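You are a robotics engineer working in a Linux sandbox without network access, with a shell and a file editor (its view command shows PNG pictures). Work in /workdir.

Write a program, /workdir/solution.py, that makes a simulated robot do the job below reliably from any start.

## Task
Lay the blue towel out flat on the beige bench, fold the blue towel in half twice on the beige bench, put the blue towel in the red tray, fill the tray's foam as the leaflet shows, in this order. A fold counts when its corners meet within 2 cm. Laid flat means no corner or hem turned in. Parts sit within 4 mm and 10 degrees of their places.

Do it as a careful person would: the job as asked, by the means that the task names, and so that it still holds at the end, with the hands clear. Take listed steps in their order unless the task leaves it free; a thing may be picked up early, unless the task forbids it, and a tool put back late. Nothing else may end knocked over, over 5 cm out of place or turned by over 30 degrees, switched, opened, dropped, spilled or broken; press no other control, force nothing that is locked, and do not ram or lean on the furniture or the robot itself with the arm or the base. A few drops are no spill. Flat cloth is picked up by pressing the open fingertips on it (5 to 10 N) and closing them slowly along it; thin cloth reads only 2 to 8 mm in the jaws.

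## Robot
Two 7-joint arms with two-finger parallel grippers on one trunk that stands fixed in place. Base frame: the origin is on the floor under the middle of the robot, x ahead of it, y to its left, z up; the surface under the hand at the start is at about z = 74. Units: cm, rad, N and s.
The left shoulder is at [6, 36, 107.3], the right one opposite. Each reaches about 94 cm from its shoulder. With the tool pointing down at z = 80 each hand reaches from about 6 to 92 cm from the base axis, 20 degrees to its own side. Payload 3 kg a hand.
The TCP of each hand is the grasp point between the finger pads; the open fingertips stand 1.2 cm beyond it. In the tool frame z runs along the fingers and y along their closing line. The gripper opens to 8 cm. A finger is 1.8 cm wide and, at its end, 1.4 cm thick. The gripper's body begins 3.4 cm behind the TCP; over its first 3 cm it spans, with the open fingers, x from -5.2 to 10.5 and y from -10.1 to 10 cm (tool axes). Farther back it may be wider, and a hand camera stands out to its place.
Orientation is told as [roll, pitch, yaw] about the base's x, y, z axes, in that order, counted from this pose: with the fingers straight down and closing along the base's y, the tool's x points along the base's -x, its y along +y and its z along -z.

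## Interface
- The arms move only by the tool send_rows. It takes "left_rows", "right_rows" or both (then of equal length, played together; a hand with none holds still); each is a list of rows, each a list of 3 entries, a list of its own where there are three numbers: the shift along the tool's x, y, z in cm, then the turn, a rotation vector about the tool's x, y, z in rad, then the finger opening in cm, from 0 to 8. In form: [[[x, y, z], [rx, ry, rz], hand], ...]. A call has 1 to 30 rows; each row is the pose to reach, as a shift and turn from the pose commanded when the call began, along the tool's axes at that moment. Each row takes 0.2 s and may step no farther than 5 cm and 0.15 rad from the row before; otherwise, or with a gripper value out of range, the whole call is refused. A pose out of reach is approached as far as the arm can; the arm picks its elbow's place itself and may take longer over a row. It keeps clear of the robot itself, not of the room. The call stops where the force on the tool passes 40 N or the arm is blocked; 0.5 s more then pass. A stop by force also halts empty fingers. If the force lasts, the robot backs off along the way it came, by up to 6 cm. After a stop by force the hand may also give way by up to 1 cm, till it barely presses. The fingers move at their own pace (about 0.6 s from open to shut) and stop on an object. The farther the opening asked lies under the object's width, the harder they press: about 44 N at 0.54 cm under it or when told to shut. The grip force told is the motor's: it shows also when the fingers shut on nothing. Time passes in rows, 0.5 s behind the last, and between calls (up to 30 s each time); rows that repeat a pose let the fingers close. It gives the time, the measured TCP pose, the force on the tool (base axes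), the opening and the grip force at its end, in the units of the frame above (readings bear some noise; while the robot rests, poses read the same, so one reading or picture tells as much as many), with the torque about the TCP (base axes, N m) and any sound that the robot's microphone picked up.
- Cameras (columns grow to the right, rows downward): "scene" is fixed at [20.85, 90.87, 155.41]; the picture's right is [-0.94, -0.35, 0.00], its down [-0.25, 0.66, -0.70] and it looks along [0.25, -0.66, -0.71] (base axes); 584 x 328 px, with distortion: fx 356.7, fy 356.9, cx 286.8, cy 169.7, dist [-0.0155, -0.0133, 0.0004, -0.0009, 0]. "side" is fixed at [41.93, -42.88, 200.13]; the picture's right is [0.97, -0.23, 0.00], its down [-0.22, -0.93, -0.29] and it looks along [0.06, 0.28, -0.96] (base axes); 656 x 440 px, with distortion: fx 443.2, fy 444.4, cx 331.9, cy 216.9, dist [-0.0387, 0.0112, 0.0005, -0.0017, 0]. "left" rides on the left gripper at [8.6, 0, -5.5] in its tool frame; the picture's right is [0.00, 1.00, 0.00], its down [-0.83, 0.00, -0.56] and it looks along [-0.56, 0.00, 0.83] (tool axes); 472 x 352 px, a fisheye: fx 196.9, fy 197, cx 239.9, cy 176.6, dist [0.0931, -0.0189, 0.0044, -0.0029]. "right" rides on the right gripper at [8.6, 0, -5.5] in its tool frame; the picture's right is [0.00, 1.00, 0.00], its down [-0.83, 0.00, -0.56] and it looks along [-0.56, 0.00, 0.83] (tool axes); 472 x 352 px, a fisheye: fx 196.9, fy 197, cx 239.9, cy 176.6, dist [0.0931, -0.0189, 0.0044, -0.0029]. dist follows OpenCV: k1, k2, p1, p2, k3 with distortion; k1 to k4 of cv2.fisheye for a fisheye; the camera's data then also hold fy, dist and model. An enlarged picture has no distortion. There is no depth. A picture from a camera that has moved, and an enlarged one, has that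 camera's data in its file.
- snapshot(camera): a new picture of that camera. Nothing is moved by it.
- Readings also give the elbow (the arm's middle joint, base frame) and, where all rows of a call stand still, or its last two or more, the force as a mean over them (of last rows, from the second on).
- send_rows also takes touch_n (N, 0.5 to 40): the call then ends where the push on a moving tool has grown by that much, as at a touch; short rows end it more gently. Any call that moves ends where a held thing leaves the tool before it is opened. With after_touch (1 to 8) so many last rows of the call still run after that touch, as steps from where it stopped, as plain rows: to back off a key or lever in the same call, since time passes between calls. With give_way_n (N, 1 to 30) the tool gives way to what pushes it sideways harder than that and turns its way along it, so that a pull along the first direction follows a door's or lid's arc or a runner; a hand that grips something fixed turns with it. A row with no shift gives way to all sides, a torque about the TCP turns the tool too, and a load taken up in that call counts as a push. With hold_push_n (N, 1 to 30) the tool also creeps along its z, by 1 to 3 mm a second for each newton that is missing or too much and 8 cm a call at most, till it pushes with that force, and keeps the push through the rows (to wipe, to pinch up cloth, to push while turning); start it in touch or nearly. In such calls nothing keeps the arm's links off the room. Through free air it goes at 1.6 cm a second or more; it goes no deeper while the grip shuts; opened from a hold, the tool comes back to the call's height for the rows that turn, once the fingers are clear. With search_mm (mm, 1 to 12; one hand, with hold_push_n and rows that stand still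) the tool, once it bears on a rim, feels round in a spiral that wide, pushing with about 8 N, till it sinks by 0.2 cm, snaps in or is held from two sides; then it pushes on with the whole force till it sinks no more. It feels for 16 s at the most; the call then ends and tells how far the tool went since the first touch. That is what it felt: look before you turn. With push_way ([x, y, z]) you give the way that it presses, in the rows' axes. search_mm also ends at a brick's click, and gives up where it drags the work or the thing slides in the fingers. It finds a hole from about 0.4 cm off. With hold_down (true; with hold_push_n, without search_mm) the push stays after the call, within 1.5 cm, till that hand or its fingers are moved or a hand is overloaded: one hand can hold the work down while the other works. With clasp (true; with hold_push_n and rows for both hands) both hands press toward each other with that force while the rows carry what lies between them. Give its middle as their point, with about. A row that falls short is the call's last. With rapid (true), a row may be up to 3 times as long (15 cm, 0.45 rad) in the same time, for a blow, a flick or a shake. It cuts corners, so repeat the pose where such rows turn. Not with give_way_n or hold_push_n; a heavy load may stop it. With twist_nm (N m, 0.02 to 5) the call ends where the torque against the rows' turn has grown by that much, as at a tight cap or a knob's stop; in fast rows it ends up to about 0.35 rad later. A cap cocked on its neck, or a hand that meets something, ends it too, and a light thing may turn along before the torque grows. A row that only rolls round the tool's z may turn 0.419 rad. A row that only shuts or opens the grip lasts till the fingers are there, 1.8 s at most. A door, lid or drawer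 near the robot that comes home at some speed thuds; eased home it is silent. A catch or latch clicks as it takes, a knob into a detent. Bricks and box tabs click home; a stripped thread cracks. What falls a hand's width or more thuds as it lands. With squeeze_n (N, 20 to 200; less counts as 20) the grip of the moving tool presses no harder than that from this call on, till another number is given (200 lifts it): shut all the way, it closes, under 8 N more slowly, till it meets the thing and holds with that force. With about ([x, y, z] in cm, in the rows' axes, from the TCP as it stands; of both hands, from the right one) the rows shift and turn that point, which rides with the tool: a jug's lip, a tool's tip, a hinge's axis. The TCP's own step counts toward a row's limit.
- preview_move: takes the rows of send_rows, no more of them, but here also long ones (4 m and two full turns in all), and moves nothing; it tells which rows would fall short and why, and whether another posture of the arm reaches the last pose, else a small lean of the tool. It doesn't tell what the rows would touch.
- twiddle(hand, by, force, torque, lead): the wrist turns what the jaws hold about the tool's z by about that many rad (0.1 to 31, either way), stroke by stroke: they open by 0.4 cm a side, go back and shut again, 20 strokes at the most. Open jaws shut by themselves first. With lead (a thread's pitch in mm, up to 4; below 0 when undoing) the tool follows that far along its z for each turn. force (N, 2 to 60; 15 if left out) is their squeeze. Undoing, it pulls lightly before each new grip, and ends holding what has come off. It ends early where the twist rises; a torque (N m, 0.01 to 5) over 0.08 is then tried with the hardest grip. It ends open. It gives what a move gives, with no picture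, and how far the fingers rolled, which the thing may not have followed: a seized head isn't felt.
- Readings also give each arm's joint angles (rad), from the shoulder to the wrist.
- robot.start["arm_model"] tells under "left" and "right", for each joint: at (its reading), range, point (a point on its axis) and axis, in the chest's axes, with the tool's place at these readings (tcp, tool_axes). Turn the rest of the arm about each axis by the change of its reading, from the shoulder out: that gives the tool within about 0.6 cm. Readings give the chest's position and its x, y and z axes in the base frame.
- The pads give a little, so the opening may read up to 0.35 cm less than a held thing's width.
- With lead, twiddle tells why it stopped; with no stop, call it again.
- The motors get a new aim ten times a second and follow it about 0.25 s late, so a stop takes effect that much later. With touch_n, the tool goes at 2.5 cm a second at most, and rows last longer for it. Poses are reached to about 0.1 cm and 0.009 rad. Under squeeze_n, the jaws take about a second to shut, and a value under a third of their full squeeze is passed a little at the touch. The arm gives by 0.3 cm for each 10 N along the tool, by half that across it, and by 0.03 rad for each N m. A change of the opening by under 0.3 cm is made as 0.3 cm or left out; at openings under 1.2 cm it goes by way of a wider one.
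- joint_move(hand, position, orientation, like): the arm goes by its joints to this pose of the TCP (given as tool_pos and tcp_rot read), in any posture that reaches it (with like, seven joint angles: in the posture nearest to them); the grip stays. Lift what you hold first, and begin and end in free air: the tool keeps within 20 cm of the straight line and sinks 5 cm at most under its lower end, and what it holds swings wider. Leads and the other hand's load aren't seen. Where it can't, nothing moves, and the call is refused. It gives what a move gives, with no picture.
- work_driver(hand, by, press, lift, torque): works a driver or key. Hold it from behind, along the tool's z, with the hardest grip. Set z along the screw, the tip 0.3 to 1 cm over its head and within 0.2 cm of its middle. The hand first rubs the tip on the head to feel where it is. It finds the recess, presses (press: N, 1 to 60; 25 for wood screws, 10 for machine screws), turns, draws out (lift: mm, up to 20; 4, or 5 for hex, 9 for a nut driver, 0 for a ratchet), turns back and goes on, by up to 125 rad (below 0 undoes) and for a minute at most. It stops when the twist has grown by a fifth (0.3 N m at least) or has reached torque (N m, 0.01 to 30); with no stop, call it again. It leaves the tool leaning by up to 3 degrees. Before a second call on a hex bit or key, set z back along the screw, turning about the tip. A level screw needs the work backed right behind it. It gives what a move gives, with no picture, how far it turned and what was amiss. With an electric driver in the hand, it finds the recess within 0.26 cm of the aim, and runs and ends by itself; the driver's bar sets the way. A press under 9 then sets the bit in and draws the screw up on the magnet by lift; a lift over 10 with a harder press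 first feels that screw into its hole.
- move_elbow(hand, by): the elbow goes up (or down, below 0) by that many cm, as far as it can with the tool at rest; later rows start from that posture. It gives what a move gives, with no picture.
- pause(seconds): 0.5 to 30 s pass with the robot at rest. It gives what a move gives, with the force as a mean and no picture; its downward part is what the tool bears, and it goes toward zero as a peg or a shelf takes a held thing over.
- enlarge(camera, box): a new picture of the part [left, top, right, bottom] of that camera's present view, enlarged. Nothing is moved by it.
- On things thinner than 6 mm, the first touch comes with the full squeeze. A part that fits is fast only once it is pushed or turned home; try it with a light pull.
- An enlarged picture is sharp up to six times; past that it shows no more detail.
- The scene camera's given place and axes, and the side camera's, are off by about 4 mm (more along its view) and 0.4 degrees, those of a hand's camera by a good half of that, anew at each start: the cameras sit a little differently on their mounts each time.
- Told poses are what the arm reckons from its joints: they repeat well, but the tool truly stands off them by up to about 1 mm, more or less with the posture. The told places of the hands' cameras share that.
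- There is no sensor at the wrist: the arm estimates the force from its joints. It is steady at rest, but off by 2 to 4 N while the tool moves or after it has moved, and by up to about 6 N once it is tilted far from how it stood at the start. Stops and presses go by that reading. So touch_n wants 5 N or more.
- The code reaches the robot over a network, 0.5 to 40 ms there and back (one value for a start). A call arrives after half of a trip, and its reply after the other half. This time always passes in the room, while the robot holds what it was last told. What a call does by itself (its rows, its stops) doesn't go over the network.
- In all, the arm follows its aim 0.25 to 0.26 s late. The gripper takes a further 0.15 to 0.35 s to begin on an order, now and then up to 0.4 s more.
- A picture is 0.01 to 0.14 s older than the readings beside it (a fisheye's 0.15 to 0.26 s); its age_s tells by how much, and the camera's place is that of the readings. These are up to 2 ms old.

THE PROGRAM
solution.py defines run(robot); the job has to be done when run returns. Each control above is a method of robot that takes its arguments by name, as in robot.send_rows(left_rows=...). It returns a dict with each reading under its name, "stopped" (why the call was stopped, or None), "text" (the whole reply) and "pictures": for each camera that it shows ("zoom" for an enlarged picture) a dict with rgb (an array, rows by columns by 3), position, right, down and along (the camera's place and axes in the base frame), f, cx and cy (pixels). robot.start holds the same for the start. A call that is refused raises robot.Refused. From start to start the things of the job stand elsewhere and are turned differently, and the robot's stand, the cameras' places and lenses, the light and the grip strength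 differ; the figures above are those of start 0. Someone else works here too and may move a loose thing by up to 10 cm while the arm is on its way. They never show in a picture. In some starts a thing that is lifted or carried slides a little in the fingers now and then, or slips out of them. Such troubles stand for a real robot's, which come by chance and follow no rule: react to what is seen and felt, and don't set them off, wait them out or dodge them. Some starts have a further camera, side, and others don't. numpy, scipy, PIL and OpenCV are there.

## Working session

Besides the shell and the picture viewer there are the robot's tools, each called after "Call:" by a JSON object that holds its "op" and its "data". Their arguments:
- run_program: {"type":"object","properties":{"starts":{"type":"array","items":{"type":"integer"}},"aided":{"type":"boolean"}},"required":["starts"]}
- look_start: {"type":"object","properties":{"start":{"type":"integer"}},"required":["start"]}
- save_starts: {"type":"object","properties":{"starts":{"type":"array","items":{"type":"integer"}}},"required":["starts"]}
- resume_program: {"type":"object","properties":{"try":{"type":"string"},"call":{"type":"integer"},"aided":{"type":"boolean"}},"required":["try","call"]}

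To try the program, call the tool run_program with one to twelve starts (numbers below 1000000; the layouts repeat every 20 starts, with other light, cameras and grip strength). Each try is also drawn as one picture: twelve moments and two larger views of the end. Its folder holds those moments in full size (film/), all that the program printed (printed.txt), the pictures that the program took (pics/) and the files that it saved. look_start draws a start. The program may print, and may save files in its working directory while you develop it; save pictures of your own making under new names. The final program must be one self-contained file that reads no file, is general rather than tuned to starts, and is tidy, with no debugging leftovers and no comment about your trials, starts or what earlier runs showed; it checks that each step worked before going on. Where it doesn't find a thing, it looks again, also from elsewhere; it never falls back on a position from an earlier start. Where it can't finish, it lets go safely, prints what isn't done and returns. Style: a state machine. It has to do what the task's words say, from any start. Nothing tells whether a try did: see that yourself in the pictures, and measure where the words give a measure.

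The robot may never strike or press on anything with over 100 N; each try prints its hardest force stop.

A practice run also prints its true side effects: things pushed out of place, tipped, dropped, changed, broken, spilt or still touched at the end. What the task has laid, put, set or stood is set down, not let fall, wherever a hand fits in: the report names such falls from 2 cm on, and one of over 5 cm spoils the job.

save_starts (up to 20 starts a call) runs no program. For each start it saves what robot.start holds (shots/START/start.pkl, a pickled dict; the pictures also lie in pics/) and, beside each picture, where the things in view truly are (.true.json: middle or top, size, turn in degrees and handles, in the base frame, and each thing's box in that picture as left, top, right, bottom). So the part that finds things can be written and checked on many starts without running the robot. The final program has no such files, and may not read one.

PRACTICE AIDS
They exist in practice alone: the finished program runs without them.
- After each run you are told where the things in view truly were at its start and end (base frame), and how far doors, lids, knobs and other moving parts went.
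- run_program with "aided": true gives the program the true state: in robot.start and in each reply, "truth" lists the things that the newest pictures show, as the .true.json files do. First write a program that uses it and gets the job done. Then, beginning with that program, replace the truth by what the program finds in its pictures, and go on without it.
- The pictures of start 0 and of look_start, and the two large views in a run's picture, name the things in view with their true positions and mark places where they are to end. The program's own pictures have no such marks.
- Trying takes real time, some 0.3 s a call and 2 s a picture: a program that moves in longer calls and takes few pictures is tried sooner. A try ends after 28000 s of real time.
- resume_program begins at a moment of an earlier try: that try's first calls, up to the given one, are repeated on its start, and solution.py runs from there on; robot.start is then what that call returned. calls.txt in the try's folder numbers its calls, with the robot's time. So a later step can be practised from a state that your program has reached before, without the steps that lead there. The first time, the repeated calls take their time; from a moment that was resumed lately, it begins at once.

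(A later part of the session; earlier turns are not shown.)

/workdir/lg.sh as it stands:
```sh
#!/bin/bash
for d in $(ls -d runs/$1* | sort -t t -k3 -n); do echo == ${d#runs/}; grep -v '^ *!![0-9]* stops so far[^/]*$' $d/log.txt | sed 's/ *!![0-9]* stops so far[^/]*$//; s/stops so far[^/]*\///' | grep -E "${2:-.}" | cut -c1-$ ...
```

```bash
cd /workdir && wc -l src/*.py && cat solution.py && ./lg.sh 074 'look|pinned|narrow|shut|lifted|hung|down|Setback|jut' 220 | head -150
```

```text
  168 src/0_base.py
  216 src/1_see.py
  171 src/2_rig.py
  431 src/3_parts.py
  482 src/4_towel.py
  231 src/5_job.py
 1699 total
import sys; sys.path.insert(0,'/workdir')
from devrun import *
def go(j,r):
    main.V.update(pics=1,bite={241:3.0,244:3.8,245:4.6,247:3.8,229:3.0,250:4.6}[r.no]); print(main.V)
    main.STATES.update(fold_twice=(1,'make_room'),stow=(1,'tidy'),spread=(3,'make_room'),fold_once=(1,'tidy'),tidy=(0,'tidy'),dock=(2,'dock'))
    once(j); j.dock=lambda: None
    j.run()
def run(robot): guard(robot,go)
== 074_start229
[look0] #42 t64/114 (22.8 24.4 0.1) (31.2 20.1 0.2) (29.5 11.6 0.1) (8.0 24.7 0.1) 0.34 top 5.5 
  press [(0.28, 9), (0.29, 6)] lifted [0.26, 0.26]
[look0] #65 t106/303 (23.2 32.3 1.0) (26.8 -0.8 0.1) (-2.2 -3.4 -5.3) (-0.5 27.8 -7.2) 0.82 top 1.0 
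[look0] #72 t122/349 (35.5 29.0 0.5) (36.0 -4.3 0.1) (2.1 -4.5 0.1) (2.2 28.7 0.1) 1.0 top 0.6 
  press [(0.31, 8), (0.32, 9)] lifted [0.26, 0.26]
[look1] #90 t166/523 (-2.6 14.1 -0.4) (29.0 2.6 0.1) (29.2 1.9 0.1) (-2.1 13.3 -0.4) 0.52 top 1.5 meet 0.9
  jut 1.64 edge -0.45
  press [(0.27, 8), (0.25, 8)][pinned] #95 t175/539 (-2.7 14.1 0.1) (29.0 2.6 0.1) (29.2 1.9 0.1) (-2.2 13.2 0.0) 0.52 top 1.4 meet 1.0
[array([-5.4,  6.3, 11.4]), array([ 0.2, -0.1,  8.9])][narrow] #97 t179/562 (-1.8 13.4 1.3) (29.0 2.6 0.1) (29.1 2.0 0.2) (-1.8 13.2 1.2) 0.51 top 1.7 meet 0.6
[(array([-2.27,  2.04,  3.47]), 0.55), (array([ 0.21, -1.13,  1.97]), 0.38)][shut] #100 t186/595 (-1.0 13.3 1.9) (29.0 2.6 0.1) (27.8 1.1 0.1) (-1.0 13.3 2.5) 0.49 top 2.7 meet 1.9
 lifted [0.2, 0.32]
[lifted] #103 t188/605 (1.8 12.4 4.7) (29.0 2.6 0.1) (27.8 1.1 0.1) (1.6 12.5 5.3) 0.45 top 5.3 meet 1.9
[down] #108 t195/656 (25.6 2.3 2.6) (29.0 2.6 0.1) (27.9 1.1 0.1) (25.8 2.3 3.2) 0.26 top 3.4 MEET 3.4
[look2] #113 t211/722 (26.4 1.5 1.1) (29.0 2.6 0.1) (27.9 1.1 0.1) (27.3 1.4 2.0) 0.27 top 2.7 MEET 2.8
[look2] #127 t232/759 (26.4 1.5 1.1) (29.0 2.6 0.1) (27.9 1.1 0.1) (27.3 1.4 2.0) 0.27 top 2.7 MEET 2.8
  press [(0.34, 10), (0.36, 11)][pinned] #131 t239/782 (26.2 1.5 1.1) (29.0 2.6 0.1) (27.9 1.1 0.1) (27.3 1.4 2.0) 0.27 top 2.3 MEET 3.0
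[array([-6.2,  3.7, 10.8]), array([-2.7,  2.4, 12.1])][narrow] #134 t246/831 (25.8 0.9 0.7) (29.5 2.6 0.1) (28.5 1.0 0.1) (27.8 1.3 2.0) 0.26 top 2.3 MEET 4.0
[(array([ 4.78, -0.23, 25.42]), 0.29), (array([-1.07,  1.94, 10.28]), 0.23)][shut] #138 t249/856 (25.6 0.8 0.6) (29.6 2.6 0.1) (28.8 0.9 0.1) (28.0 1.2 1.9) 0.25 top 2.7 MEET 4.4
 lifted [0.29, 0.23]
[lifted] #140 t251/870 (25.5 0.8 0.6) (29.6 2.5 0.1) (28.8 0.9 0.1) (27.9 1.2 2.0) 0.21 top 4.8 MEET 4.4
[hung] #148 t261/953 (30.3 -20.1 5.3) (26.1 -18.7 1.7) (27.8 -11.8 0.5) (30.8 -10.4 1.3) 0.1 top 20.3 meet 4.4
[down] #151 t268/1003 (25.8 -19.6 0.6) (25.2 -14.7 1.0) (27.9 -12.0 0.5) (28.5 -9.6 3.4) 0.23 top 4.4 meet 3.8
[look2] #156 t278/1051 (24.5 -19.3 0.5) (23.9 -13.4 1.1) (26.5 -11.5 0.5) (27.4 -9.2 3.4) 0.27 top 4.1 meet 3.2
== 074_start241
[look0] #66 t120/218 (28.2 24.3 0.1) (36.8 20.9 1.8) (33.5 9.9 0.1) (12.6 26.1 0.1) 0.34 top 5.3 
  press [(0.29, 7), (0.27, 8)] lifted [0.24, 0.24]
[look0] #87 t155/375 (25.5 29.4 0.5) (26.9 -3.9 0.1) (-1.8 -4.6 -4.9) (-0.6 27.0 -6.2) 0.85 top 0.7 
[look0] #94 t171/414 (34.7 29.0 0.4) (35.2 -4.2 0.1) (1.4 -4.8 0.1) (1.2 28.5 0.1) 0.99 top 0.7 
  press [(0.32, 8), (0.28, 8)] lifted [0.24, 0.24]
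[look1] #112 t218/607 (-3.0 9.8 -0.5) (28.2 -2.3 0.1) (28.4 -2.4 0.2) (-2.9 9.5 -0.2) 0.52 top 0.8 meet 0.3
  jut 2.04 edge -0.55
  press [(0.29, 13), (0.24, 5)][pinned] #117 t226/628 (-3.1 9.8 0.1) (28.2 -2.3 0.1) (28.4 -2.4 0.2) (-3.0 9.5 0.5) 0.52 top 0.9 meet 0.3
[array([-2.1,  6.3, 13. ]), array([-4.4,  0.4,  9.2])][narrow] #121 t234/676 (-1.9 9.5 1.8) (28.2 -2.3 0.1) (28.2 -2.3 0.2) (-1.8 9.4 2.1) 0.5 top 2.1 meet 0.1
[(array([3.05, 0.71, 7.96]), 0.16), (array([ 0.98,  1.18, 11.43]), 0.32)][shut] #124 t241/720 (-0.9 9.1 2.5) (28.2 -2.3 0.1) (27.7 -2.4 0.2) (-0.8 9.8 3.3) 0.49 top 3.3 meet 0.7
 lifted [0.16, 0.27]
[lifted] #126 t242/731 (1.7 8.1 4.9) (28.2 -2.3 0.1) (27.7 -2.4 0.2) (1.8 8.7 5.7) 0.45 top 5.7 meet 0.6
[down] #131 t250/793 (25.6 -1.1 3.2) (28.2 -2.3 0.1) (27.9 -2.4 0.7) (25.9 -0.5 3.9) 0.26 top 3.9 MEET 2.9
[look2] #136 t260/835 (28.5 -1.7 0.9) (28.2 -2.3 0.1) (28.0 -2.5 0.2) (28.8 -2.7 0.7) 0.27 top 2.0 MEET 1.0
[look2] #150 t281/871 (28.5 -1.7 0.9) (28.2 -2.3 0.1) (28.0 -2.5 0.2) (28.8 -2.7 0.7) 0.27 top 2.0 MEET 1.0
  press [(0.32, 9), (0.34, 11)][pinned] #154 t286/889 (28.5 -1.8 0.9) (28.2 -2.3 0.1) (28.0 -2.5 0.2) (28.8 -2.8 0.7) 0.27 top 1.9 MEET 1.0
[array([-3.8,  4.8,  9.2]), array([-5. ,  3.1, 14.8])][narrow] #157 t292/923 (27.4 -2.3 0.9) (28.2 -2.3 0.1) (28.0 -2.5 0.2) (28.5 -2.9 0.4) 0.25 top 1.9 MEET 1.3
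[(array([-3.9 ,  5.47,  9.65]), 0.81), (array([-8.11,  4.25, 13.64]), 0.84)][shut] #160 t299/968 (25.2 -3.0 0.9) (28.2 -2.3 0.1) (28.0 -2.5 0.2) (28.7 -2.9 0.8) 0.25 top 2.5 MEET 3.4
 lifted [0.54, 0.65]
[lifted] #163 t301/985 (26.0 -3.2 0.8) (29.0 -2.5 0.1) (28.8 -2.8 0.2) (29.4 -3.1 0.9) 0.21 top 4.7 MEET 3.4
[hung] #170 t310/1057 (31.5 -26.7 6.6) (27.9 -25.2 3.2) (28.7 -25.4 3.1) (30.4 -25.4 3.2) 0.07 top 20.3 MEET 4.0
[down] #173 t316/1110 (25.7 -26.5 1.1) (27.0 -25.5 0.5) (27.9 -25.3 0.5) (28.0 -25.1 1.1) 0.25 top 3.3 MEET 2.8
[look2] #178 t328/1161 (25.2 -26.6 1.1) (26.6 -25.6 0.5) (27.5 -25.4 0.5) (27.7 -25.3 1.1) 0.28 top 2.8 MEET 2.7
== 074_start244
[look0] #55 t96/176 (27.8 23.8 0.1) (33.8 15.9 1.3) (29.1 11.3 1.9) (17.9 33.0 0.1) 0.3 top 5.5 
  press [(0.24, 6), (0.33, 7)] lifted [0.26, 0.2]
[look0] #79 t138/376 (25.5 29.6 0.6) (26.5 -3.8 0.1) (-2.6 -4.8 -5.4) (-0.6 28.0 -6.1) 0.84 top 0.6 
[look0] #86 t154/417 (34.5 29.0 0.6) (35.0 -4.3 0.1) (1.1 -5.1 0.1) (0.9 28.5 0.1) 1.0 top 0.6 
  press [(0.25, 5), (0.35, 7)] lifted [0.26, 0.26]
Setback in 'fold_once': a move was cut short
== 074_start245
Setback in 'clear': the oil bottle does not stand where it did
[look0] #80 t129/217 (28.2 21.8 0.1) (32.4 12.8 0.6) (24.9 8.0 0.1) (18.2 31.5 0.1) 0.32 top 6.2 
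  press [(0.3, 8), (0.28, 6)] lifted [0.29, 0.29]
[look0] #102 t168/393 (25.4 27.6 0.8) (24.8 -5.8 0.1) (-2.4 -4.6 -7.0) (-0.3 27.5 -6.0) 0.82 top 0.8 
[look0] #109 t184/439 (34.8 29.0 0.5) (35.1 -4.4 0.1) (1.2 -5.0 0.1) (1.2 28.4 0.1) 1.0 top 0.8 
  press [(0.31, 8), (0.28, 7)] lifted [0.31, 0.26]
[look1] #127 t226/604 (-3.3 16.5 -0.5) (28.3 5.0 0.1) (28.5 4.6 0.2) (-3.0 16.1 0.0) 0.52 top 1.1 meet 0.5
  jut 2.22 edge -0.67
  press [(0.27, 8), (0.2, 6)][pinned] #132 t235/623 (-3.3 16.5 -0.3) (28.3 5.0 0.1) (28.5 4.6 0.2) (-3.0 16.0 0.5) 0.52 top 1.1 meet 0.6
[array([-2.4,  5.9,  9. ]), array([-1.2, -2. , 11.6])][narrow] #135 t241/663 (-1.0 17.0 0.1) (28.2 4.9 0.1) (27.0 4.0 0.1) (-2.3 16.5 1.9) 0.5 top 1.9 meet 1.5
[(array([-0.32,  0.79,  0.58]), 0.26), (array([ 1.35, -0.07,  4.6 ]), 0.36)][shut] #138 t248/701 (-0.4 16.9 0.6) (28.2 5.0 0.1) (26.8 3.6 0.1) (-1.2 16.8 2.9) 0.49 top 2.9 meet 2.1
 lifted [0.26, 0.26]
[lifted] #140 t250/710 (2.3 15.8 3.2) (28.2 5.0 0.1) (26.8 3.6 0.1) (1.5 15.9 5.6) 0.45 top 5.6 meet 2.1
[down] #145 t258/769 (25.0 5.7 1.5) (28.3 5.0 0.1) (27.0 3.5 0.1) (24.9 5.5 3.9) 0.26 top 3.9 MEET 3.4
[look2] #150 t269/820 (26.9 3.6 2.3) (28.3 5.0 0.1) (27.0 3.4 0.1) (29.0 3.0 1.6) 0.27 top 2.3 MEET 2.2
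[look2] #164 t291/858 (26.9 3.6 2.3) (28.3 5.0 0.1) (27.0 3.4 0.1) (29.0 3.0 1.6) 0.27 top 2.3 MEET 2.2
Setback in 'stow': the folded towel was disturbed
== 074_start247
[look0] #79 t143/250 (26.5 17.9 0.1) (31.1 10.0 1.4) (22.8 5.2 0.3) (15.8 27.9 0.1) 0.32 top 5.6 
  press [(0.23, 5), (0.26, 8)] lifted [0.24, 0.28]
[look0] #100 t180/428 (25.8 30.3 0.3) (26.8 -3.0 0.1) (-2.0 -3.8 -5.1) (-1.0 28.6 -5.4) 0.86 top 0.6 
[look0] #107 t195/467 (35.0 28.8 0.2) (35.3 -4.4 0.1) (1.4 -4.7 0.1) (1.5 28.6 0.1) 1.0 top 0.6 
  press [(0.26, 6), (0.28, 8)] lifted [0.24, 0.28]
[look1] #125 t249/690 (-3.2 14.0 -0.5) (28.1 1.8 0.1) (28.3 1.6 0.2) (-2.9 13.6 -0.2) 0.52 top 1.1 meet 0.6
  jut 2.14 edge -0.84
  press [(0.25, 7), (0.21, 7)][pinned] #130 t257/710 (-3.4 14.0 -0.2) (28.1 1.8 0.1) (28.3 1.6 0.2) (-3.0 13.5 0.0) 0.52 top 0.8 meet 0.6
[array([-4. ,  4.8,  9.8]), array([-2.4,  1.1,  6.1])][narrow] #133 t262/747 (-1.8 13.9 0.6) (28.1 1.8 0.1) (27.9 1.5 0.2) (-2.1 13.5 0.1) 0.5 top 1.8 meet 0.5
[(array([-0.45,  0.33,  1.  ]), 0.19), (array([ 0.47, -1.52,  3.42]), 0.31)][shut] #136 t265/766 (-1.2 13.1 1.8) (28.1 1.8 0.1) (27.9 1.5 0.2) (-1.6 12.3 2.2) 0.49 top 2.3 meet 0.9
 lifted [0.19, 0.28]
[lifted] #138 t266/777 (1.4 12.2 4.5) (28.1 1.8 0.1) (27.9 1.5 0.2) (1.0 11.4 4.9) 0.45 top 5.0 meet 0.9
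[down] #143 t274/841 (25.5 3.0 2.5) (28.1 1.8 0.1) (27.9 1.6 0.3) (25.3 2.2 2.9) 0.24 top 3.2 MEET 2.9
[look2] #148 t285/883 (29.1 2.1 0.9) (28.1 1.8 0.1) (27.8 1.5 0.2) (29.1 1.5 1.1) 0.26 top 2.1 MEET 1.4
[look2] #162 t307/923 (29.1 2.1 0.9) (28.1 1.8 0.1) (27.8 1.5 0.2) (29.1 1.5 1.1) 0.26 top 2.1 MEET 1.4
  press [(0.25, 4), (0.34, 10)][pinned] #166 t313/945 (29.1 2.1 0.9) (28.1 1.8 0.1) (27.8 1.5 0.2) (29.1 1.5 1.1) 0.26 top 2.1 MEET 1.4
[array([-5.6,  4.6,  8.8]), array([-4.4,  2.1, 10.4])][narrow] #169 t321/998 (29.0 1.6 1.1) (28.5 1.6 0.1) (28.1 1.4 0.2) (29.1 1.1 1.2) 0.24 top 2.3 MEET 1.0
[(array([-5.89,  4.3 ,  8.64]), 1.08), (array([-5.73,  0.56, 10.96]), 1.26)][shut] #172 t323/1020 (29.2 1.4 1.1) (28.8 1.4 0.1) (28.5 1.1 0.2) (29.3 0.9 1.3) 0.23 top 2.4 MEET 0.9
 lifted [1.06, 0.91]
[lifted] #175 t326/1040 (30.1 0.9 1.1) (29.5 0.9 0.1) (29.2 0.7 0.2) (30.2 0.4 1.2) 0.2 top 5.5 MEET 1.0
[hung] #181 t334/1108 (31.2 -19.8 5.2) (28.1 -20.9 3.1) (29.6 -21.9 3.5) (32.2 -20.3 3.7) 0.08 top 20.3 MEET 4.1
[down] #184 t341/1160 (26.8 -20.7 1.2) (27.8 -20.6 0.5) (27.8 -21.2 0.6) (27.6 -20.2 2.2) 0.23 top 4.2 MEET 1.2
[look2] #189 t363/1248 (25.8 -21.1 1.3) (27.0 -20.7 0.5) (27.1 -21.2 0.6) (27.0 -20.3 2.2) 0.26 top 2.9 MEET 1.4
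== 074_start250
[look0] #52 t84/146 (29.8 16.5 0.1) (33.8 6.5 1.9) (25.3 1.4 0.1) (21.3 24.6 0.1) 0.33 top 5.4 
  press [(0.34, 7), (0.28, 7)] lifted [0.25, 0.25]
[look0] #76 t125/319 (25.4 30.5 0.2) (26.5 -3.0 0.1) (-2.0 -3.6 -5.5) (-0.2 27.4 -6.1) 0.83 top 0.6 
[look0] #83 t142/363 (35.1 29.4 0.2) (35.5 -4.1 0.1) (1.6 -4.6 0.1) (1.6 28.1 0.1) 1.0 top 0.8 
  press [(0.3, 7), (0.24, 10)] lifted [0.3, 0.23]
[look1] #101 t188/540 (-3.4 14.2 -0.4) (28.2 2.6 0.1) (28.5 2.1 0.2) (-2.9 13.6 0.2) 0.52 top 1.4 meet 0.8
  jut 2.42 edge -0.65
  press [(0.29, 6), (0.22, 8)][pinned] #106 t195/557 (-3.4 14.2 -0.5) (28.2 2.6 0.1) (28.5 2.1 0.2) (-3.0 13.6 0.5) 0.52 top 1.4 meet 0.7
[array([0.7, 2.8, 8.9]), array([-1.2,  0.1,  5.7])][narrow] #108 t204/599 (-2.2 12.9 0.3) (28.2 2.6 0.1) (27.9 2.0 0.2) (-2.2 13.7 1.8) 0.5 top 1.9 meet 0.8
[(array([-0.61, -0.91,  1.86]), 0.26), (array([-0.79, -1.25,  1.17]), 0.29)][shut] #111 t211/635 (-1.2 12.6 1.4) (28.2 2.6 0.1) (27.1 1.5 0.1) (-1.1 14.0 2.8) 0.49 top 2.8 meet 1.6
 lifted [0.26, 0.27]
[lifted] #113 t212/643 (1.3 11.6 4.2) (28.2 2.6 0.1) (27.1 1.5 0.1) (1.5 13.0 5.6) 0.45 top 5.6 meet 1.6
[down] #118 t220/700 (23.9 1.9 2.3) (28.2 2.6 0.1) (27.2 1.5 0.2) (24.5 3.2 3.7) 0.26 top 3.7 MEET 4.4
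[look2] #123 t231/740 (25.5 1.1 1.1) (28.2 2.6 0.1) (27.2 1.5 0.1) (27.3 0.8 0.6) 0.27 top 1.9 MEET 3.1
[look2] #137 t252/779 (25.5 1.1 1.1) (28.2 2.6 0.1) (27.2 1.5 0.1) (27.3 0.8 0.6) 0.27 top 1.9 MEET 3.1
  press [(0.39, 7), (0.3, 10)][pinned] #141 t257/797 (25.5 1.1 1.1) (28.2 2.6 0.1) (27.2 1.5 0.1) (27.3 0.8 0.6) 0.27 top 1.9 MEET 3.1
[array([-5.4,  2.2,  6.7]), array([-1.8,  0.4,  8.8])][narrow] #143 t265/856 (24.5 0.4 0.6) (28.3 2.3 0.1) (27.2 1.1 0.1) (26.6 0.3 0.4) 0.24 top 2.7 MEET 4.2
[(array([-6.97,  5.69,  9.54]), 1.07), (array([-3.13, -1.45,  5.85]), 0.45)][shut] #146 t268/876 (24.8 0.2 0.7) (28.5 2.0 0.1) (27.4 0.9 0.1) (26.9 0.0 0.5) 0.24 top 2.8 MEET 4.1
 lifted [1.03, 0.44]
[lifted] #149 t270/893 (25.8 -0.5 0.7) (29.3 1.4 0.1) (28.3 0.2 0.1) (27.8 -0.7 0.5) 0.21 top 5.5 MEET 4.1
[hung] #156 t279/960 (31.0 -21.7 6.0) (27.6 -18.1 0.5) (28.1 -21.8 3.5) (31.0 -22.0 4.0) 0.08 top 19.3 MEET 5.2
[down] #159 t285/1010 (25.4 -22.9 1.1) (25.9 -18.4 0.5) (27.1 -22.5 0.5) (27.3 -22.3 0.9) 0.23 top 3.8 MEET 4.5
[look2] #164 t302/1093 (24.9 -22.8 1.1) (25.1 -18.5 0.5) (26.5 -22.4 0.5) (26.9 -22.2 1.0) 0.25 top 3.7 MEET 4.3
```

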